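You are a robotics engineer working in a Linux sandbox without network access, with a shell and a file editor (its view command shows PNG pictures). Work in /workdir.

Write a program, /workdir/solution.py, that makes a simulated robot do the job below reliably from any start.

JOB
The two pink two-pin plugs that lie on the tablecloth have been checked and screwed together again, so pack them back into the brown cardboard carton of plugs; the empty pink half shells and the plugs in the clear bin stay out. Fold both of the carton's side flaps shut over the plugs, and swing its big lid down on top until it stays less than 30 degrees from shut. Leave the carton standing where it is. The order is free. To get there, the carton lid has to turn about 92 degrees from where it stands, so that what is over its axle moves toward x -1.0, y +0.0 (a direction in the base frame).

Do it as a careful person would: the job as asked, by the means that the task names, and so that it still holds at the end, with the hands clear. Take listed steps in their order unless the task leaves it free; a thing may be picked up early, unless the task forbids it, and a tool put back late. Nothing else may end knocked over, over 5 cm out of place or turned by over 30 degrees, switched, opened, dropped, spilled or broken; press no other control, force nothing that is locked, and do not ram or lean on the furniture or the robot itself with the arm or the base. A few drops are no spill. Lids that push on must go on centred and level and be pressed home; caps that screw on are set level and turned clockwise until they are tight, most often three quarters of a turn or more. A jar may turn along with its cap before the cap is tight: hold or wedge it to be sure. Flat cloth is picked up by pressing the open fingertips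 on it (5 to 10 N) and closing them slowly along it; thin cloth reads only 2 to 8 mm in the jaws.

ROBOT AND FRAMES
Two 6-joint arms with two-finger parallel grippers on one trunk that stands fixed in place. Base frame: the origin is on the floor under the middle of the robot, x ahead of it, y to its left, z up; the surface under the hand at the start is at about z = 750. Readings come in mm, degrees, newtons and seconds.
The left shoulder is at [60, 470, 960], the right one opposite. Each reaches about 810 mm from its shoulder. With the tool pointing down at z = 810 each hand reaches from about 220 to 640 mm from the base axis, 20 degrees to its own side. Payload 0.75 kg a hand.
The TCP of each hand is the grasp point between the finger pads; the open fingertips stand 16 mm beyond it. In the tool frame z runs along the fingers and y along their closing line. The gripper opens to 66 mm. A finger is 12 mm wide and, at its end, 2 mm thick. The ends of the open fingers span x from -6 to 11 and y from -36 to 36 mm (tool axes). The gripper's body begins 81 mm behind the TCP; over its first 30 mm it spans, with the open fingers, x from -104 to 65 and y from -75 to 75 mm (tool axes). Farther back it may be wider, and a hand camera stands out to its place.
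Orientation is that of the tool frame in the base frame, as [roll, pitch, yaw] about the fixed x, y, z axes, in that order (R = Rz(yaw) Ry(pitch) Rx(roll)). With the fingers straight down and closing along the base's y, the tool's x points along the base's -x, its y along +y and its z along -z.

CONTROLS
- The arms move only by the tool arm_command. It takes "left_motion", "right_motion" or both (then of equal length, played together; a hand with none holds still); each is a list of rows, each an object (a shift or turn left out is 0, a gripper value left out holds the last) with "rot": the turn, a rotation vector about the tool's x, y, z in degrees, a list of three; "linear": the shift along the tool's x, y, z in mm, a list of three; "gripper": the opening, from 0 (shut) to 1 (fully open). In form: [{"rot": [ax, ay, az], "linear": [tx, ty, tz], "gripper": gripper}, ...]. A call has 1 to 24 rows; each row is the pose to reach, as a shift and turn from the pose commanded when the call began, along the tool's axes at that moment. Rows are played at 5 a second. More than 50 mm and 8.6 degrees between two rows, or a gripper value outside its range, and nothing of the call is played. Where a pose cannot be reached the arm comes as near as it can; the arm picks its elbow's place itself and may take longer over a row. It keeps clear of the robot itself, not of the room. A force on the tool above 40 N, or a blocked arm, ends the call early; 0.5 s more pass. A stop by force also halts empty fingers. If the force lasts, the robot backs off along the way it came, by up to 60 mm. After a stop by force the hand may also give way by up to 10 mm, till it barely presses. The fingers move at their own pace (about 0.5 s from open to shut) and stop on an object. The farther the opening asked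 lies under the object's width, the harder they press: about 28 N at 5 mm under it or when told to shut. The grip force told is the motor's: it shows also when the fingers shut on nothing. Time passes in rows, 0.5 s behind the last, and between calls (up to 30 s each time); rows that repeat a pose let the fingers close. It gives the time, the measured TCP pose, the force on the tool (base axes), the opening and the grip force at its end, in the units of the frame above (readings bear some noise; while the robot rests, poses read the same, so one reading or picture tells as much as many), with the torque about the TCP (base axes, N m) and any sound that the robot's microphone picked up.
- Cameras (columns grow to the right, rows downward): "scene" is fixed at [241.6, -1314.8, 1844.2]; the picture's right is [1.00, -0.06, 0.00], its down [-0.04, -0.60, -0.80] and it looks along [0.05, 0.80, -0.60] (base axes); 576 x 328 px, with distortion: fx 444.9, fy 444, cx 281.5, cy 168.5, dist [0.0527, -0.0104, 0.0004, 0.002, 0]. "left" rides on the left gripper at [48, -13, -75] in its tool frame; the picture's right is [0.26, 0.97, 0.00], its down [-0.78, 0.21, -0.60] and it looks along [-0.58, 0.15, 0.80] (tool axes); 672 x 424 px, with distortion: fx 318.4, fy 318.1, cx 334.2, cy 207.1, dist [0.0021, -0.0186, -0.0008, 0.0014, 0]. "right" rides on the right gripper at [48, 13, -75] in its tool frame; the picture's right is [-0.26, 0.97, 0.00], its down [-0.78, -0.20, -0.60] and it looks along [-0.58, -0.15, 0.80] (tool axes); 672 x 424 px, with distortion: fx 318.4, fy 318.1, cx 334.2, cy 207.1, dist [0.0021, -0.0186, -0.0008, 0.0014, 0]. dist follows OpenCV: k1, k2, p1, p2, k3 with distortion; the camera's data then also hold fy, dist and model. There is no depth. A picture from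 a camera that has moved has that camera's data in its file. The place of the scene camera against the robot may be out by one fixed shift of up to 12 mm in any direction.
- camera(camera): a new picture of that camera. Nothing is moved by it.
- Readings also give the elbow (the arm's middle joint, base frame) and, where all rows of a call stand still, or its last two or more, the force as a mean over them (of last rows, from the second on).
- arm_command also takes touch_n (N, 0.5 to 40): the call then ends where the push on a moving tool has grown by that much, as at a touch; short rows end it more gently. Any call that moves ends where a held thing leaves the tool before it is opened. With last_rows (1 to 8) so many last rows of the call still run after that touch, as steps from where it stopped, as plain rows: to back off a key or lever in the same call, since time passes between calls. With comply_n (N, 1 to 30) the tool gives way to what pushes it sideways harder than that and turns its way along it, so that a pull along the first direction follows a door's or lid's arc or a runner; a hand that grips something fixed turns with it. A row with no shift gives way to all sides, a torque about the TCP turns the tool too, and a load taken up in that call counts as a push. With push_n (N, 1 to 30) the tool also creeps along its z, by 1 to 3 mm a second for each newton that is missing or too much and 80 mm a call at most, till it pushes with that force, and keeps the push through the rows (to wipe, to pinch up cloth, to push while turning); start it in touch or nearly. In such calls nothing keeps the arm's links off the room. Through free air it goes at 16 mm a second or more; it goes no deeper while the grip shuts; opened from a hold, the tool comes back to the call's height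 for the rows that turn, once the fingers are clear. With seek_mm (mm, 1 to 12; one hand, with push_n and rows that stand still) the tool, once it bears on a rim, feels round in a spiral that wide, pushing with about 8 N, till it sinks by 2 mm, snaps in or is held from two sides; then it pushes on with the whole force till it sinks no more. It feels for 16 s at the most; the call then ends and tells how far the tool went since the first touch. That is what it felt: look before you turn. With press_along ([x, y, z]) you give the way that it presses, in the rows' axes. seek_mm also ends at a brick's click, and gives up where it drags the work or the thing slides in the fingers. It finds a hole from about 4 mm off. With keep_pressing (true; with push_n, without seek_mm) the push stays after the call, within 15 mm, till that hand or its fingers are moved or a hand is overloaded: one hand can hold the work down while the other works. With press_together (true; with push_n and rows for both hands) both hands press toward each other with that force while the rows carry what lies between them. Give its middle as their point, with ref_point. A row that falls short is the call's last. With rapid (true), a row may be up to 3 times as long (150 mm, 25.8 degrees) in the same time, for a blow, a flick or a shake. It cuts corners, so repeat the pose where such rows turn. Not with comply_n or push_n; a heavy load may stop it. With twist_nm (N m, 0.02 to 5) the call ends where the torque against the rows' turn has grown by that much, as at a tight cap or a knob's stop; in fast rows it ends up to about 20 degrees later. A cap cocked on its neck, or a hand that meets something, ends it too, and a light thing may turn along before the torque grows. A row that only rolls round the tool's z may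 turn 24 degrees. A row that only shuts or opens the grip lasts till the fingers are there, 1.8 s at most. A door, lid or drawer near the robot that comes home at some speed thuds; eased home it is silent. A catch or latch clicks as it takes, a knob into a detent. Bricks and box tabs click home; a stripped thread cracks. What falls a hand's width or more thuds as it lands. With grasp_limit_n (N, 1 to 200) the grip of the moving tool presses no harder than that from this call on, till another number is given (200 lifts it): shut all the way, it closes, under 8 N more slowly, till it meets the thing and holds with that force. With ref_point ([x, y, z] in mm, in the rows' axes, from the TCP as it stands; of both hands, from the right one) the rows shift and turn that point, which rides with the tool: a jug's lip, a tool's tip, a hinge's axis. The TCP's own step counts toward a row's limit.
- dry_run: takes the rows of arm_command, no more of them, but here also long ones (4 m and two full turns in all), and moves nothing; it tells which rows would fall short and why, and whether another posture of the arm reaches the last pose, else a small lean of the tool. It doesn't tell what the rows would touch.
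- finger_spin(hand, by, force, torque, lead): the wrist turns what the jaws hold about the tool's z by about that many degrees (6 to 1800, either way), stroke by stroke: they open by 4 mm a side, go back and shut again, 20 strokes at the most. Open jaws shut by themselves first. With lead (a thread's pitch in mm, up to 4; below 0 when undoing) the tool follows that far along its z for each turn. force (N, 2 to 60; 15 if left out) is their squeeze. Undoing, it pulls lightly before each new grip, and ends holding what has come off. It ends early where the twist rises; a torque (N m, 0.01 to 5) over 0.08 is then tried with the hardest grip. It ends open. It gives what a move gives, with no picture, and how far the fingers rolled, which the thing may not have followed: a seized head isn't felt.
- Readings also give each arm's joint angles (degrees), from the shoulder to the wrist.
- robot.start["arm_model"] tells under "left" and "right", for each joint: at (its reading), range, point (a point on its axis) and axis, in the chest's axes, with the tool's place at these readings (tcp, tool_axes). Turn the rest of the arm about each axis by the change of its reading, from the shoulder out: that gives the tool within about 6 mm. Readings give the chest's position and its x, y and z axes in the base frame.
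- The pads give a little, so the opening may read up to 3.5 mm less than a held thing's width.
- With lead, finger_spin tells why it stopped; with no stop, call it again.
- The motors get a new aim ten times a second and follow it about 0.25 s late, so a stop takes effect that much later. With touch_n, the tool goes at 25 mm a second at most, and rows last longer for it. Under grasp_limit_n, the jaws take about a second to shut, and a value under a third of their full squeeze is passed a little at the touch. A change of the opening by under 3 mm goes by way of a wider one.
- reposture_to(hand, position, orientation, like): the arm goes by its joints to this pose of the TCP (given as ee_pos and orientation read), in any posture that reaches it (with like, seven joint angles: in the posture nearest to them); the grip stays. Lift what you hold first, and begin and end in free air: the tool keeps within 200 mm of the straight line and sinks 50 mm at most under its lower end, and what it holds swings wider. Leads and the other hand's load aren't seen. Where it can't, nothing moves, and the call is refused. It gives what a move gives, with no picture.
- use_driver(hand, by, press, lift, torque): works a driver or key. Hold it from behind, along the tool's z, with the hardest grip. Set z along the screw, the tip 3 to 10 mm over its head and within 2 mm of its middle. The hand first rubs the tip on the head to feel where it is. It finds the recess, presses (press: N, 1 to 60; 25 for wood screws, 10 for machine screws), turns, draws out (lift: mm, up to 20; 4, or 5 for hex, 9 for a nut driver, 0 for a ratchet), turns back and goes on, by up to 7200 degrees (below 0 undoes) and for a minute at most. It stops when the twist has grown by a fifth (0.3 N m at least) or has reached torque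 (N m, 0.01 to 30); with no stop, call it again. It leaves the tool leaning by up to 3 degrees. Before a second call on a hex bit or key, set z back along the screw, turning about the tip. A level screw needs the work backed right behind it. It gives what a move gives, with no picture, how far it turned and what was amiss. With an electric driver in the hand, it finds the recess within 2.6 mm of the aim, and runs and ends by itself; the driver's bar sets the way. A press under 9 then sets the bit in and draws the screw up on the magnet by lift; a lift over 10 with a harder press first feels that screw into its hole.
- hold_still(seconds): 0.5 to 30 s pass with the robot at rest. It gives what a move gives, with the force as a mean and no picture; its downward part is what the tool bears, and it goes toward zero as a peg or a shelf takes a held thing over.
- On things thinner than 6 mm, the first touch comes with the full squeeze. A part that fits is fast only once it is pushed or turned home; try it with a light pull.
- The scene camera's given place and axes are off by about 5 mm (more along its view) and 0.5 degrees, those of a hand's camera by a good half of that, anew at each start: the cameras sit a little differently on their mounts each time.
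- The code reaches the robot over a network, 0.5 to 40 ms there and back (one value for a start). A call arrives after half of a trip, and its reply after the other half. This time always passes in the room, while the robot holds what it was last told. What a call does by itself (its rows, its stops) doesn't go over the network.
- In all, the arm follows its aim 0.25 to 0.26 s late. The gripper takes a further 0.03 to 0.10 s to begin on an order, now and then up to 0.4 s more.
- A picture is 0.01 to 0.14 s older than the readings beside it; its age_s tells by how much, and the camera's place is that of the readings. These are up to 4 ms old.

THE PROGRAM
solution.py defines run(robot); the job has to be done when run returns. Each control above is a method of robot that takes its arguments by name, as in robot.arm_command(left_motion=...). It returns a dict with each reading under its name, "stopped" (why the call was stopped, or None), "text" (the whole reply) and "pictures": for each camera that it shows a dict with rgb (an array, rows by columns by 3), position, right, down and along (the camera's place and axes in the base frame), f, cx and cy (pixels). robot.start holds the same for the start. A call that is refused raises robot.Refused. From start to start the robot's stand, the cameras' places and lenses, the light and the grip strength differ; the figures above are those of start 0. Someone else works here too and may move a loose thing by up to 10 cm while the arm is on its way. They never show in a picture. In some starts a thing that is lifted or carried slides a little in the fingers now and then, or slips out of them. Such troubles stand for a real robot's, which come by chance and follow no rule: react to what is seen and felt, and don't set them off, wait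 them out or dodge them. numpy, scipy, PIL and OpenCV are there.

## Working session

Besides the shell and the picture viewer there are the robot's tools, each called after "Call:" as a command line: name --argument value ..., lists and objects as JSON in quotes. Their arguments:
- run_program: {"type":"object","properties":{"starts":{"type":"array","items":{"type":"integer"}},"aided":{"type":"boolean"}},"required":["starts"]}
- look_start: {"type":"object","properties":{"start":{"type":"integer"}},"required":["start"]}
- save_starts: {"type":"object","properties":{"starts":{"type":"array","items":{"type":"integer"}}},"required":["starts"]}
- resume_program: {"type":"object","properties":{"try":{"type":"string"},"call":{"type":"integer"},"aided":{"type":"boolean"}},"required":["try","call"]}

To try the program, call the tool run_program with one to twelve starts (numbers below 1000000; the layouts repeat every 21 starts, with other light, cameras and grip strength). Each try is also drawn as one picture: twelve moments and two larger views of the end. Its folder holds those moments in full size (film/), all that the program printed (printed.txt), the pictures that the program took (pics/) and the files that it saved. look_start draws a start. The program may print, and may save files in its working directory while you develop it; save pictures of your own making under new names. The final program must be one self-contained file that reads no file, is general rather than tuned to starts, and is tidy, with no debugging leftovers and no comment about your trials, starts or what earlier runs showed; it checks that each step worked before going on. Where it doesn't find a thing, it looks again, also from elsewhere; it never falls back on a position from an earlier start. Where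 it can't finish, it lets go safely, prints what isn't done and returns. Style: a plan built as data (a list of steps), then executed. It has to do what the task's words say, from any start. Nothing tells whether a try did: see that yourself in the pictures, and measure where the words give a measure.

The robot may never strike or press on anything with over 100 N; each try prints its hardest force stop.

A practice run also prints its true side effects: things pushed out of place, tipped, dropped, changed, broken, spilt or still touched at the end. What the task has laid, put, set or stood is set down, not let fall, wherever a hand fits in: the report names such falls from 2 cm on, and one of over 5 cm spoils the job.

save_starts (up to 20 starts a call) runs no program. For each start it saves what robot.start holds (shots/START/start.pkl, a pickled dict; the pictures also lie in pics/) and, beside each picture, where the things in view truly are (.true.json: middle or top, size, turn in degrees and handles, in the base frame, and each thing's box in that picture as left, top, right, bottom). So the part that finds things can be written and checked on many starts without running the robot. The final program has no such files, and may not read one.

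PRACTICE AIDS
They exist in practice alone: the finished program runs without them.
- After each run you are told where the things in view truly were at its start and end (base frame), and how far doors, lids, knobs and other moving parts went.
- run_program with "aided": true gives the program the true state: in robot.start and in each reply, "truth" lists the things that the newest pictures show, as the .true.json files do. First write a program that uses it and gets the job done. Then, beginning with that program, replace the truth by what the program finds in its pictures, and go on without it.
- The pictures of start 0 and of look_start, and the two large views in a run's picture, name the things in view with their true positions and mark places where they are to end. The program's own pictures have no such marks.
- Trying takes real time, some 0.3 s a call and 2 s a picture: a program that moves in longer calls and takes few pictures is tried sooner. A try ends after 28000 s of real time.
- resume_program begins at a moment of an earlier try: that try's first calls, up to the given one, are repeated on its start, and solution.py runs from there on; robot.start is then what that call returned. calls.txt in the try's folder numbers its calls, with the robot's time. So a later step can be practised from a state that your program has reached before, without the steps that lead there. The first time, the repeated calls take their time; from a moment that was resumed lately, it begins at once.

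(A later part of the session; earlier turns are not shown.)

Call:
resume_program --try "runs/016_start415820" --call 45

```text
start 415820: the program ran to its end; ended at 76 s after 3 calls; force stops 0; side effects: boxed plug is still touched; boxed plug cover is still touched; picture: runs/018_start415820/film.png
truly, at the start (base frame, mm): upper-row plug middle [450.0, -172.0, 754.0], turned 0.0 degrees; upper-row plug middle [350.0, -172.0, 754.0], turned 0.0 degrees; narrow carton flap middle [454.0, -47.0, 863.0], turned to 103.2 degrees (shut 0.0, open 120.0); wide carton flap middle [453.0, 149.0, 868.0], turned to 105.4 degrees (shut 0.0, open 120.0); carton lid middle [528.0, 52.0, 900.0], turned to 106.6 degrees (shut 0.0, open 150.0); carton lock tab middle [391.0, 41.0, 843.0], turned to 165.1 degrees (shut 0.0, open 120.0); new pink plug middle [429.0, 118.0, 795.0], turned -90.0 degrees; new pink plug middle [429.0, 90.0, 795.0], turned -90.0 degrees; plug cover middle [350.0, -172.0, 762.0], turned 0.0 degrees; plug pin middle [344.0, -149.0, 757.0], turned 0.0 degrees; new pink plug middle [429.0, 62.0, 795.0], turned -90.0 degrees; plug pin middle [356.0, -149.0, 757.0], turned 0.0 degrees; new pink plug middle [430.0, -24.0, 795.0], turned -90.0 degrees; new pink plug middle [430.0, 34.0, 795.0], turned -90.0 degrees; new pink plug middle [430.0, 5.0, 795.0], turned -90.0 degrees; cardboard divider middle [453.0, 49.0, 786.0], turned -90.0 degrees
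truly, at the end (base frame, mm): upper-row plug middle [450.0, -172.0, 754.0], turned 0.0 degrees; plug carton top [454.0, 50.0, 752.0], turned -90.0 degrees; upper-row plug middle [431.0, 71.0, 860.0], turned -90.0 degrees; narrow carton flap middle [454.0, -47.0, 863.0], turned to 103.2 degrees (shut 0.0, open 120.0); wide carton flap middle [453.0, 149.0, 868.0], turned to 105.4 degrees (shut 0.0, open 120.0); carton lid middle [528.0, 52.0, 900.0], turned to 106.6 degrees (shut 0.0, open 150.0); plug cover middle [431.0, 69.0, 868.0], turned -91.0 degrees; case screw middle [432.0, 70.0, 864.0], turned -90.0 degrees; plug pin middle [453.0, 76.0, 863.0], turned -92.0 degrees; plug pin middle [453.0, 64.0, 861.0], turned -92.0 degrees; carton lock tab middle [391.0, 41.0, 843.0], turned to 165.1 degrees (shut 0.0, open 120.0); new pink plug middle [429.0, 62.0, 795.0], turned -90.0 degrees; new pink plug middle [429.0, 90.0, 795.0], turned -90.0 degrees; new pink plug middle [430.0, 34.0, 795.0], turned -90.0 degrees; cardboard divider middle [453.0, 49.0, 786.0], turned -90.0 degrees; plug carton middle [454.0, 50.0, 796.0], turned -90.0 degrees
truly, parts that move: narrow carton flap turns from 0 (shut) to 120 (open) degrees: 103.2 at the start, 103.2 to 103.2 on the way, 103.2 at the end; wide carton flap turns from 0 (shut) to 120 (open) degrees: 105.4 at the start, 105.4 to 105.4 on the way, 105.4 at the end; carton lid turns from 0 (shut) to 150 (open) degrees: 106.6 at the start, 106.6 to 106.6 on the way, 106.6 at the end; carton lock tab turns from 0 (shut) to 120 (open) degrees: 165.1 at the start, 165.1 to 165.1 on the way, 165.1 at the end
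{'stopped': None, 'clock': 76.0, 'right_ee_pos': [436.8, 67.8, 877.3], 'right_orientation': [167.0, 19.3, 172.8], 'right_force': [17.8, 27.7, 0.6], 'right_torque': [-0.26, 0.29, -0.05], 'right_finger_gap': 27.0, 'right_grip_force': 26.0, 'right_joint angles': [58.5, 59.1, 0.0, 31.3, -12.3, 69.9, 65.7], 'right_elbow': [212.1, -228.2, 1062.7]}
```

```bash
cd /workdir; cp final_016.py solution.py; ls runs | tail -4; ls runs/01[78]*/pics | tail -20
```

```text
016_start77777
016_start888231
017_start415820
018_start415820
runs/017_start415820/pics:
057_left.json
057_left.png
058_right.json
058_right.png
059_scene.json
059_scene.png

runs/018_start415820/pics:
059_left.json
059_left.png
060_right.json
060_right.png
061_scene.json
061_scene.png
```

```bash
cd /workdir; cmp solution.py runs/016_start101/solution.py && echo identical
```

```text
identical
```

Call:
run_program --starts '[63,2718,31415,99120,204811,350007,611953,954321]'

```text
start 63: the program ran to its end; ended at 186 s after 104 calls; force stops 0; side effects: none; picture: runs/019_start63/film.png
truly, at the start (base frame, mm): upper-row plug middle [450.0, -272.0, 754.0], turned 0.0 degrees; plug carton top [454.0, -50.0, 752.0], turned -90.0 degrees; upper-row plug middle [350.0, -272.0, 754.0], turned 0.0 degrees; narrow carton flap middle [454.0, -147.0, 863.0], turned to 103.2 degrees (shut 0.0, open 120.0); wide carton flap middle [453.0, 49.0, 868.0], turned to 105.4 degrees (shut 0.0, open 120.0); carton lid middle [528.0, -48.0, 900.0], turned to 106.6 degrees (shut 0.0, open 150.0); carton lock tab middle [391.0, -59.0, 843.0], turned to 165.1 degrees (shut 0.0, open 120.0); new pink plug middle [429.0, 18.0, 795.0], turned -90.0 degrees; new pink plug middle [429.0, -10.0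, 795.0], turned -90.0 degrees; new pink plug middle [429.0, -38.0, 795.0], turned -90.0 degrees; new pink plug middle [430.0, -124.0, 795.0], turned -90.0 degrees; new pink plug middle [430.0, -66.0, 795.0], turned -90.0 degrees; new pink plug middle [430.0, -95.0, 795.0], turned -90.0 degrees; cardboard divider middle [453.0, -51.0, 786.0], turned -90.0 degrees; plug carton middle [454.0, -50.0, 796.0], turned -90.0 degrees; plug cover middle [350.0, -272.0, 762.0], turned 0.0 degrees
truly, at the end (base frame, mm): upper-row plug middle [434.0, -79.0, 807.0], turned -89.0 degrees; narrow carton flap middle [455.0, -119.0, 842.0], turned to -0.0 degrees (shut 0.0, open 120.0); wide carton flap middle [454.0, 15.0, 842.0], turned to -0.0 degrees (shut 0.0, open 120.0); carton lid middle [454.0, -47.0, 858.0], turned to 13.3 degrees (shut 0.0, open 150.0); carton lock tab middle [392.0, -59.0, 843.0], turned to 165.1 degrees (shut 0.0, open 120.0); new pink plug middle [431.0, 19.0, 795.0], turned -90.0 degrees; new pink plug middle [431.0, -124.0, 795.0], turned -90.0 degrees; plug cover middle [434.0, -79.0, 815.0], turned -89.0 degrees; plug cover middle [434.0, -28.0, 815.0], turned -89.0 degrees; new pink plug middle [431.0, -9.0, 795.0], turned -90.0 degrees; new pink plug middle [431.0, -95.0, 795.0], turned -90.0 degrees; plug pin middle [456.0, -73.0, 809.0], turned -89.0 degrees; new pink plug middle [431.0, -38.0, 795.0], turned -90.0 degrees; new pink plug middle [431.0, -66.0, 795.0], turned -90.0 degrees; cardboard divider middle [455.0, -51.0, 786.0], turned -90.0 degrees; plug carton middle [455.0, -50.0, 796.0], turned -90.0 degrees
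truly, parts that move: narrow carton flap turns from 0 (shut) to 120 (open) degrees: 103.2 at the start, -0 to 103.2 on the way, -0 at the end; wide carton flap turns from 0 (shut) to 120 (open) degrees: 105.4 at the start, -0 to 105.4 on the way, -0 at the end; carton lid turns from 0 (shut) to 150 (open) degrees: 106.6 at the start, 13.1 to 106.7 on the way, 13.3 at the end; carton lock tab turns from 0 (shut) to 120 (open) degrees: 165.1 at the start, 165.1 to 165.1 on the way, 165.1 at the end; red wire root turns from -90 (shut) to 90 (open) degrees: -0 at the start, -0 to -0 on the way, -0 at the end; terminal screw turns from 720 (shut) to 0 (open) degrees: 720 at the start, 720 to 720 on the way, 720 at the end; red wire turns from -90 (shut) to 90 (open) degrees: -0 at the start, -0 to -0 on the way, -0 at the end; white wire root turns from -90 (shut) to 90 (open) degrees: 0 at the start, 0 to 0 on the way, 0 at the end
Done: both plugs are packed, the flaps are folded and the lid is shut.

start 2718: the program ran to its end; ended at 185 s after 107 calls; force stops 0; side effects: none; picture: runs/019_start2718/film.png
truly, at the start (base frame, mm): upper-row plug middle [450.0, -272.0, 754.0], turned 0.0 degrees; plug carton top [454.0, -50.0, 752.0], turned -90.0 degrees; upper-row plug middle [350.0, -272.0, 754.0], turned 0.0 degrees; narrow carton flap middle [454.0, -147.0, 863.0], turned to 103.2 degrees (shut 0.0, open 120.0); wide carton flap middle [453.0, 49.0, 868.0], turned to 105.4 degrees (shut 0.0, open 120.0); carton lid middle [528.0, -48.0, 900.0], turned to 106.6 degrees (shut 0.0, open 150.0); carton lock tab middle [391.0, -59.0, 843.0], turned to 165.1 degrees (shut 0.0, open 120.0); new pink plug middle [429.0, 18.0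, 795.0], turned -90.0 degrees; new pink plug middle [429.0, -10.0, 795.0], turned -90.0 degrees; new pink plug middle [429.0, -38.0, 795.0], turned -90.0 degrees; new pink plug middle [430.0, -66.0, 795.0], turned -90.0 degrees; new pink plug middle [430.0, -124.0, 795.0], turned -90.0 degrees; new pink plug middle [430.0, -95.0, 795.0], turned -90.0 degrees; cardboard divider middle [453.0, -51.0, 786.0], turned -90.0 degrees; plug carton middle [454.0, -50.0, 796.0], turned -90.0 degrees; plug cover middle [350.0, -272.0, 762.0], turned 0.0 degrees
truly, at the end (base frame, mm): upper-row plug middle [435.0, -84.0, 807.0], turned -88.0 degrees; upper-row plug middle [433.0, -27.0, 807.0], turned -89.0 degrees; narrow carton flap middle [456.0, -118.0, 842.0], turned to -0.0 degrees (shut 0.0, open 120.0); wide carton flap middle [455.0, 16.0, 842.0], turned to -0.0 degrees (shut 0.0, open 120.0); carton lid middle [455.0, -47.0, 858.0], turned to 13.3 degrees (shut 0.0, open 150.0); carton lock tab middle [393.0, -58.0, 843.0], turned to 165.1 degrees (shut 0.0, open 120.0); new pink plug middle [432.0, -123.0, 795.0], turned -90.0 degrees; plug cover middle [435.0, -84.0, 815.0], turned -88.0 degrees; new pink plug middle [431.0, 19.0, 795.0], turned -90.0 degrees; plug cover middle [433.0, -27.0, 815.0], turned -89.0 degrees; new pink plug middle [432.0, -96.0, 795.0], turned -90.0 degrees; plug pin middle [458.0, -90.0, 809.0], turned -89.0 degrees; new pink plug middle [432.0, -11.0, 795.0], turned -90.0 degrees; plug pin middle [457.0, -77.0, 809.0], turned -89.0 degrees; new pink plug middle [432.0, -68.0, 795.0], turned -90.0 degrees; new pink plug middle [431.0, -38.0, 795.0], turned -90.0 degrees
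truly, parts that move: narrow carton flap turns from 0 (shut) to 120 (open) degrees: 103.2 at the start, -0 to 103.2 on the way, -0 at the end; wide carton flap turns from 0 (shut) to 120 (open) degrees: 105.4 at the start, -0 to 105.4 on the way, -0 at the end; carton lid turns from 0 (shut) to 150 (open) degrees: 106.6 at the start, 13.1 to 106.7 on the way, 13.3 at the end; carton lock tab turns from 0 (shut) to 120 (open) degrees: 165.1 at the start, 165.1 to 165.1 on the way, 165.1 at the end; red wire root turns from -90 (shut) to 90 (open) degrees: -0 at the start, -0 to -0 on the way, -0 at the end; terminal screw turns from 720 (shut) to 0 (open) degrees: 720 at the start, 720 to 720 on the way, 720 at the end; red wire turns from -90 (shut) to 90 (open) degrees: -0 at the start, -0 to -0 on the way, -0 at the end; white wire root turns from -90 (shut) to 90 (open) degrees: 0 at the start, 0 to 0 on the way, 0 at the end
Done: both plugs are packed, the flaps are folded and the lid is shut.

start 31415: the program ran to its end; ended at 184 s after 105 calls; force stops 0; side effects: none; picture: runs/019_start31415/film.png
truly, at the start (base frame, mm): upper-row plug middle [450.0, -172.0, 754.0], turned 0.0 degrees; upper-row plug middle [350.0, -172.0, 754.0], turned 0.0 degrees; narrow carton flap middle [454.0, -47.0, 863.0], turned to 103.2 degrees (shut 0.0, open 120.0); wide carton flap middle [453.0, 149.0, 868.0], turned to 105.4 degrees (shut 0.0, open 120.0); carton lid middle [528.0, 52.0, 900.0], turned to 106.6 degrees (shut 0.0, open 150.0); carton lock tab middle [391.0, 41.0, 843.0], turned to 165.1 degrees (shut 0.0, open 120.0); new pink plug middle [429.0, 118.0, 795.0], turned -90.0 degrees; new pink plug middle [429.0,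 90.0, 795.0], turned -90.0 degrees; new pink plug middle [430.0, -24.0, 795.0], turned -90.0 degrees; new pink plug middle [429.0, 62.0, 795.0], turned -90.0 degrees; new pink plug middle [430.0, 5.0, 795.0], turned -90.0 degrees; plug cover middle [350.0, -172.0, 762.0], turned 0.0 degrees; plug pin middle [344.0, -149.0, 757.0], turned 0.0 degrees; plug pin middle [356.0, -149.0, 757.0], turned 0.0 degrees; cardboard divider middle [453.0, 49.0, 786.0], turned -90.0 degrees; plug carton middle [454.0, 50.0, 796.0], turned -90.0 degrees
truly, at the end (base frame, mm): upper-row plug middle [430.0, 23.0, 807.0], turned -89.0 degrees; upper-row plug middle [432.0, 71.0, 807.0], turned -91.0 degrees; narrow carton flap middle [455.0, -20.0, 842.0], turned to -0.0 degrees (shut 0.0, open 120.0); wide carton flap middle [454.0, 114.0, 842.0], turned to -0.0 degrees (shut 0.0, open 120.0); carton lid middle [454.0, 52.0, 858.0], turned to 13.3 degrees (shut 0.0, open 150.0); carton lock tab middle [392.0, 40.0, 843.0], turned to 165.1 degrees (shut 0.0, open 120.0); new pink plug middle [431.0, 118.0, 795.0], turned -90.0 degrees; new pink plug middle [431.0, -25.0, 795.0], turned -90.0 degrees; plug cover middle [432.0, 71.0, 815.0], turned -91.0 degrees; plug cover middle [430.0, 23.0, 815.0], turned -89.0 degrees; new pink plug middle [431.0, 90.0, 795.0], turned -90.0 degrees; new pink plug middle [432.0, 6.0, 795.0], turned -90.0 degrees; new pink plug middle [431.0, 61.0, 795.0], turned -90.0 degrees; new pink plug middle [431.0, 33.0, 795.0], turned -90.0 degrees; plug carton middle [455.0, 49.0, 796.0], turned -90.0 degrees
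truly, parts that move: narrow carton flap turns from 0 (shut) to 120 (open) degrees: 103.2 at the start, -0 to 103.2 on the way, -0 at the end; wide carton flap turns from 0 (shut) to 120 (open) degrees: 105.4 at the start, -0 to 105.4 on the way, -0 at the end; carton lid turns from 0 (shut) to 150 (open) degrees: 106.6 at the start, 13.1 to 106.7 on the way, 13.3 at the end; carton lock tab turns from 0 (shut) to 120 (open) degrees: 165.1 at the start, 165.1 to 165.1 on the way, 165.1 at the end
Done: both plugs are packed, the flaps are folded and the lid is shut.

start 99120: the program ran to its end; ended at 189 s after 108 calls; force stops 0; side effects: none; picture: runs/019_start99120/film.png
truly, at the start (base frame, mm): upper-row plug middle [450.0, -272.0, 754.0], turned 0.0 degrees; upper-row plug middle [350.0, -272.0, 754.0], turned 0.0 degrees; narrow carton flap middle [454.0, -147.0, 863.0], turned to 103.2 degrees (shut 0.0, open 120.0); wide carton flap middle [453.0, 49.0, 868.0], turned to 105.4 degrees (shut 0.0, open 120.0); carton lid middle [528.0, -47.0, 900.0], turned to 106.6 degrees (shut 0.0, open 150.0); carton lock tab middle [391.0, -59.0, 843.0], turned to 165.1 degrees (shut 0.0, open 120.0); new pink plug middle [430.0, -124.0, 795.0], turned -90.0 degrees; new pink plug middle [429.0, 18.0, 795.0], turned -90.0 degrees; new pink plug middle [429.0, -10.0, 795.0], turned -90.0 degrees; new pink plug middle [430.0, -95.0, 795.0], turned -90.0 degrees; new pink plug middle [429.0, -38.0, 795.0], turned -90.0 degrees; new pink plug middle [430.0, -66.0, 795.0], turned -90.0 degrees; plug cover middle [350.0, -272.0, 762.0], turned 0.0 degrees; plug pin middle [344.0, -249.0, 757.0], turned 0.0 degrees; plug pin middle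 [356.0, -249.0, 757.0], turned 0.0 degrees; cardboard divider middle [453.0, -51.0, 786.0], turned -90.0 degrees
truly, at the end (base frame, mm): upper-row plug middle [432.0, -78.0, 807.0], turned -89.0 degrees; upper-row plug middle [431.0, -24.0, 807.0], turned -90.0 degrees; narrow carton flap middle [455.0, -119.0, 842.0], turned to -0.0 degrees (shut 0.0, open 120.0); wide carton flap middle [455.0, 15.0, 842.0], turned to -0.0 degrees (shut 0.0, open 120.0); carton lid middle [455.0, -47.0, 858.0], turned to 13.3 degrees (shut 0.0, open 150.0); carton lock tab middle [392.0, -59.0, 843.0], turned to 165.1 degrees (shut 0.0, open 120.0); new pink plug middle [431.0, -124.0, 795.0], turned -90.0 degrees; new pink plug middle [431.0, 19.0, 795.0], turned -90.0 degrees; plug cover middle [432.0, -78.0, 815.0], turned -88.0 degrees; plug cover middle [431.0, -24.0, 815.0], turned -90.0 degrees; new pink plug middle [431.0, -94.0, 795.0], turned -90.0 degrees; plug pin middle [455.0, -84.0, 809.0], turned -88.0 degrees; new pink plug middle [431.0, -9.0, 795.0], turned -90.0 degrees; plug pin middle [455.0, -71.0, 809.0], turned -88.0 degrees; new pink plug middle [431.0, -66.0, 795.0], turned -90.0 degrees; new pink plug middle [431.0, -37.0, 795.0], turned -90.0 degrees
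truly, parts that move: narrow carton flap turns from 0 (shut) to 120 (open) degrees: 103.2 at the start, -0 to 103.2 on the way, -0 at the end; wide carton flap turns from 0 (shut) to 120 (open) degrees: 105.4 at the start, -0 to 105.4 on the way, -0 at the end; carton lid turns from 0 (shut) to 150 (open) degrees: 106.6 at the start, 13.1 to 106.7 on the way, 13.3 at the end; carton lock tab turns from 0 (shut) to 120 (open) degrees: 165.1 at the start, 165.1 to 165.1 on the way, 165.1 at the end; red wire root turns from -90 (shut) to 90 (open) degrees: -0 at the start, -0 to -0 on the way, -0 at the end; terminal screw turns from 720 (shut) to 0 (open) degrees: 720 at the start, 720 to 720 on the way, 720 at the end; red wire turns from -90 (shut) to 90 (open) degrees: -0 at the start, -0 to -0 on the way, -0 at the end; white wire root turns from -90 (shut) to 90 (open) degrees: 0 at the start, 0 to 0 on the way, 0 at the end
Done: both plugs are packed, the flaps are folded and the lid is shut.

start 204811: the program ran to its end; ended at 180 s after 100 calls; force stops 0; side effects: none; picture: runs/019_start204811/film.png
truly, at the start (base frame, mm): upper-row plug middle [450.0, -172.0, 754.0], turned 0.0 degrees; upper-row plug middle [350.0, -172.0, 754.0], turned 0.0 degrees; narrow carton flap middle [454.0, -47.0, 863.0], turned to 103.2 degrees (shut 0.0, open 120.0); wide carton flap middle [453.0, 149.0, 868.0], turned to 105.4 degrees (shut 0.0, open 120.0); carton lid middle [528.0, 52.0, 900.0], turned to 106.6 degrees (shut 0.0, open 150.0); carton lock tab middle [391.0, 41.0, 843.0], turned to 165.1 degrees (shut 0.0, open 120.0); new pink plug middle [430.0, -24.0, 795.0], turned -90.0 degrees; new pink plug middle [429.0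, 118.0, 795.0], turned -90.0 degrees; new pink plug middle [429.0, 90.0, 795.0], turned -90.0 degrees; new pink plug middle [430.0, 5.0, 795.0], turned -90.0 degrees; new pink plug middle [429.0, 62.0, 795.0], turned -90.0 degrees; plug cover middle [350.0, -172.0, 762.0], turned 0.0 degrees; new pink plug middle [430.0, 34.0, 795.0], turned -90.0 degrees; plug pin middle [344.0, -149.0, 757.0], turned 0.0 degrees; plug pin middle [356.0, -149.0, 757.0], turned 0.0 degrees; cardboard divider middle [453.0, 49.0, 786.0], turned -90.0 degrees
truly, at the end (base frame, mm): upper-row plug middle [431.0, 22.0, 807.0], turned -90.0 degrees; upper-row plug middle [433.0, 73.0, 807.0], turned -90.0 degrees; narrow carton flap middle [457.0, -20.0, 842.0], turned to -0.0 degrees (shut 0.0, open 120.0); wide carton flap middle [456.0, 114.0, 842.0], turned to -0.0 degrees (shut 0.0, open 120.0); carton lid middle [456.0, 52.0, 858.0], turned to 13.3 degrees (shut 0.0, open 150.0); carton lock tab middle [393.0, 41.0, 843.0], turned to 165.1 degrees (shut 0.0, open 120.0); new pink plug middle [432.0, 118.0, 795.0], turned -90.0 degrees; new pink plug middle [432.0, -24.0, 795.0], turned -90.0 degrees; plug cover middle [431.0, 22.0, 815.0], turned -90.0 degrees; plug cover middle [433.0, 73.0, 815.0], turned -90.0 degrees; new pink plug middle [432.0, 91.0, 795.0], turned -90.0 degrees; new pink plug middle [433.0, 5.0, 795.0], turned -90.0 degrees; new pink plug middle [433.0, 63.0, 795.0], turned -90.0 degrees; new pink plug middle [432.0, 34.0, 795.0], turned -90.0 degrees; plug carton middle [457.0, 50.0, 796.0], turned -90.0 degrees
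truly, parts that move: narrow carton flap turns from 0 (shut) to 120 (open) degrees: 103.2 at the start, -0 to 103.2 on the way, -0 at the end; wide carton flap turns from 0 (shut) to 120 (open) degrees: 105.4 at the start, -0 to 105.4 on the way, -0 at the end; carton lid turns from 0 (shut) to 150 (open) degrees: 106.6 at the start, 13.1 to 106.7 on the way, 13.3 at the end; carton lock tab turns from 0 (shut) to 120 (open) degrees: 165.1 at the start, 165.1 to 165.1 on the way, 165.1 at the end
Done: both plugs are packed, the flaps are folded and the lid is shut.

start 350007: the program ran to its end; ended at 186 s after 106 calls; force stops 0; side effects: none; picture: runs/019_start350007/film.png
truly, at the start (base frame, mm): upper-row plug middle [450.0, -272.0, 754.0], turned 0.0 degrees; plug carton top [454.0, -50.0, 752.0], turned -90.0 degrees; upper-row plug middle [350.0, -272.0, 754.0], turned 0.0 degrees; narrow carton flap middle [454.0, -147.0, 863.0], turned to 103.2 degrees (shut 0.0, open 120.0); wide carton flap middle [453.0, 49.0, 868.0], turned to 105.4 degrees (shut 0.0, open 120.0); carton lid middle [528.0, -47.0, 900.0], turned to 106.6 degrees (shut 0.0, open 150.0); carton lock tab middle [391.0, -59.0, 843.0], turned to 165.1 degrees (shut 0.0, open 120.0); new pink plug middle [429.0, 18.0, 795.0], turned -90.0 degrees; plug cover middle [350.0, -272.0, 762.0], turned 0.0 degrees; new pink plug middle [430.0, -124.0, 795.0], turned -90.0 degrees; new pink plug middle [429.0, -10.0, 795.0], turned -90.0 degrees; plug pin middle [344.0, -249.0, 757.0], turned 0.0 degrees; plug pin middle [356.0, -249.0, 757.0], turned 0.0 degrees; new pink plug middle [429.0, -38.0, 795.0], turned -90.0 degrees; new pink plug middle [430.0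, -95.0, 795.0], turned -90.0 degrees; new pink plug middle [430.0, -66.0, 795.0], turned -90.0 degrees
truly, at the end (base frame, mm): upper-row plug middle [435.0, -78.0, 807.0], turned -90.0 degrees; narrow carton flap middle [455.0, -119.0, 842.0], turned to -0.0 degrees (shut 0.0, open 120.0); wide carton flap middle [454.0, 15.0, 842.0], turned to -0.0 degrees (shut 0.0, open 120.0); carton lid middle [454.0, -47.0, 858.0], turned to 13.3 degrees (shut 0.0, open 150.0); carton lock tab middle [392.0, -58.0, 843.0], turned to 165.1 degrees (shut 0.0, open 120.0); new pink plug middle [431.0, -123.0, 795.0], turned -90.0 degrees; new pink plug middle [430.0, 19.0, 795.0], turned -90.0 degrees; plug cover middle [435.0, -78.0, 815.0], turned -90.0 degrees; plug cover middle [433.0, -26.0, 815.0], turned -90.0 degrees; new pink plug middle [431.0, -94.0, 795.0], turned -90.0 degrees; new pink plug middle [430.0, -9.0, 795.0], turned -90.0 degrees; plug pin middle [457.0, -84.0, 809.0], turned -90.0 degrees; plug pin middle [457.0, -71.0, 809.0], turned -89.0 degrees; new pink plug middle [431.0, -65.0, 795.0], turned -90.0 degrees; new pink plug middle [431.0, -37.0, 795.0], turned -90.0 degrees; cardboard divider middle [455.0, -50.0, 786.0], turned -90.0 degrees
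truly, parts that move: narrow carton flap turns from 0 (shut) to 120 (open) degrees: 103.2 at the start, -0 to 103.2 on the way, -0 at the end; wide carton flap turns from 0 (shut) to 120 (open) degrees: 105.4 at the start, -0 to 105.4 on the way, -0 at the end; carton lid turns from 0 (shut) to 150 (open) degrees: 106.6 at the start, 13.1 to 106.7 on the way, 13.3 at the end; carton lock tab turns from 0 (shut) to 120 (open) degrees: 165.1 at the start, 165.1 to 165.1 on the way, 165.1 at the end; red wire root turns from -90 (shut) to 90 (open) degrees: -0 at the start, -0 to -0 on the way, -0 at the end; terminal screw turns from 720 (shut) to 0 (open) degrees: 720 at the start, 720 to 720 on the way, 720 at the end
Done: both plugs are packed, the flaps are folded and the lid is shut.

start 611953: the program ran to its end; ended at 181 s after 105 calls; force stops 0; side effects: none; picture: runs/019_start611953/film.png
truly, at the start (base frame, mm): upper-row plug middle [450.0, -222.0, 754.0], turned 0.0 degrees; upper-row plug middle [350.0, -222.0, 754.0], turned 0.0 degrees; narrow carton flap middle [454.0, -97.0, 863.0], turned to 103.2 degrees (shut 0.0, open 120.0); wide carton flap middle [453.0, 99.0, 868.0], turned to 105.4 degrees (shut 0.0, open 120.0); carton lid middle [528.0, 2.0, 900.0], turned to 106.6 degrees (shut 0.0, open 150.0); carton lock tab middle [391.0, -9.0, 843.0], turned to 165.1 degrees (shut 0.0, open 120.0); new pink plug middle [430.0, -74.0, 795.0], turned -90.0 degrees; new pink plug middle [430.0, -45.0, 795.0], turned -90.0 degrees; new pink plug middle [429.0, 68.0, 795.0], turned -90.0 degrees; new pink plug middle [430.0, -16.0, 795.0], turned -90.0 degrees; new pink plug middle [429.0, 40.0, 795.0], turned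 -90.0 degrees; plug cover middle [350.0, -222.0, 762.0], turned 0.0 degrees; plug pin middle [344.0, -199.0, 757.0], turned 0.0 degrees; new pink plug middle [429.0, 12.0, 795.0], turned -90.0 degrees; plug pin middle [356.0, -199.0, 757.0], turned 0.0 degrees; cardboard divider middle [453.0, -1.0, 786.0], turned -90.0 degrees
truly, at the end (base frame, mm): upper-row plug middle [433.0, -31.0, 807.0], turned -90.0 degrees; upper-row plug middle [432.0, 24.0, 807.0], turned -90.0 degrees; narrow carton flap middle [456.0, -70.0, 842.0], turned to -0.0 degrees (shut 0.0, open 120.0); wide carton flap middle [455.0, 64.0, 842.0], turned to -0.0 degrees (shut 0.0, open 120.0); carton lid middle [455.0, 2.0, 858.0], turned to 13.3 degrees (shut 0.0, open 150.0); carton lock tab middle [392.0, -10.0, 843.0], turned to 165.1 degrees (shut 0.0, open 120.0); new pink plug middle [432.0, 73.0, 795.0], turned -86.0 degrees; new pink plug middle [431.0, -75.0, 795.0], turned -90.0 degrees; plug cover middle [432.0, 24.0, 815.0], turned -90.0 degrees; plug cover middle [433.0, -31.0, 815.0], turned -90.0 degrees; new pink plug middle [431.0, 42.0, 795.0], turned -89.0 degrees; new pink plug middle [431.0, -46.0, 795.0], turned -90.0 degrees; new pink plug middle [432.0, 13.0, 795.0], turned -90.0 degrees; new pink plug middle [431.0, -17.0, 795.0], turned -90.0 degrees; plug carton middle [456.0, -1.0, 796.0], turned -90.0 degrees
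truly, parts that move: narrow carton flap turns from 0 (shut) to 120 (open) degrees: 103.2 at the start, -0 to 103.2 on the way, -0 at the end; wide carton flap turns from 0 (shut) to 120 (open) degrees: 105.4 at the start, -0 to 105.4 on the way, -0 at the end; carton lid turns from 0 (shut) to 150 (open) degrees: 106.6 at the start, 13.1 to 106.7 on the way, 13.3 at the end; carton lock tab turns from 0 (shut) to 120 (open) degrees: 165.1 at the start, 165.1 to 165.1 on the way, 165.1 at the end
Done: both plugs are packed, the flaps are folded and the lid is shut.

start 954321: the program ran to its end; ended at 189 s after 106 calls; force stops 0; side effects: none; picture: runs/019_start954321/film.png
truly, at the start (base frame, mm): upper-row plug middle [450.0, -172.0, 754.0], turned 0.0 degrees; upper-row plug middle [350.0, -172.0, 754.0], turned 0.0 degrees; narrow carton flap middle [454.0, -47.0, 863.0], turned to 103.2 degrees (shut 0.0, open 120.0); wide carton flap middle [453.0, 149.0, 868.0], turned to 105.4 degrees (shut 0.0, open 120.0); carton lid middle [528.0, 52.0, 900.0], turned to 106.6 degrees (shut 0.0, open 150.0); carton lock tab middle [391.0, 41.0, 843.0], turned to 165.1 degrees (shut 0.0, open 120.0); new pink plug middle [430.0, -24.0, 795.0], turned -90.0 degrees; new pink plug middle [430.0, 5.0, 795.0], turned -90.0 degrees; plug cover middle [350.0, -172.0, 762.0], turned 0.0 degrees; plug pin middle [344.0, -149.0, 757.0], turned 0.0 degrees; plug pin middle [356.0, -149.0, 757.0], turned 0.0 degrees; new pink plug middle [430.0, 34.0, 795.0], turned -90.0 degrees; new pink plug middle [429.0, 90.0, 795.0], turned -90.0 degrees; new pink plug middle [429.0, 118.0, 795.0], turned -90.0 degrees; new pink plug middle [429.0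, 62.0, 795.0], turned -90.0 degrees; cardboard divider middle [453.0, 49.0, 786.0], turned -90.0 degrees
truly, at the end (base frame, mm): upper-row plug middle [432.0, 25.0, 807.0], turned -90.0 degrees; upper-row plug middle [430.0, 75.0, 807.0], turned -90.0 degrees; narrow carton flap middle [456.0, -20.0, 842.0], turned to -0.0 degrees (shut 0.0, open 120.0); wide carton flap middle [454.0, 115.0, 842.0], turned to -0.0 degrees (shut 0.0, open 120.0); carton lid middle [455.0, 52.0, 858.0], turned to 13.3 degrees (shut 0.0, open 150.0); carton lock tab middle [392.0, 41.0, 843.0], turned to 165.1 degrees (shut 0.0, open 120.0); new pink plug middle [431.0, 119.0, 795.0], turned -90.0 degrees; new pink plug middle [431.0, -24.0, 795.0], turned -90.0 degrees; plug cover middle [430.0, 75.0, 815.0], turned -89.0 degrees; plug cover middle [432.0, 25.0, 815.0], turned -90.0 degrees; new pink plug middle [431.0, 91.0, 795.0], turned -90.0 degrees; new pink plug middle [431.0, 5.0, 795.0], turned -90.0 degrees; new pink plug middle [432.0, 63.0, 795.0], turned -90.0 degrees; new pink plug middle [431.0, 34.0, 795.0], turned -90.0 degrees; plug carton middle [456.0, 50.0, 796.0], turned -90.0 degrees
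truly, parts that move: narrow carton flap turns from 0 (shut) to 120 (open) degrees: 103.2 at the start, -0 to 103.2 on the way, -0 at the end; wide carton flap turns from 0 (shut) to 120 (open) degrees: 105.4 at the start, -0 to 105.4 on the way, -0 at the end; carton lid turns from 0 (shut) to 150 (open) degrees: 106.6 at the start, 13 to 106.7 on the way, 13.3 at the end; carton lock tab turns from 0 (shut) to 120 (open) degrees: 165.1 at the start, 165.1 to 165.1 on the way, 165.1 at the end
Done: both plugs are packed, the flaps are folded and the lid is shut.
```

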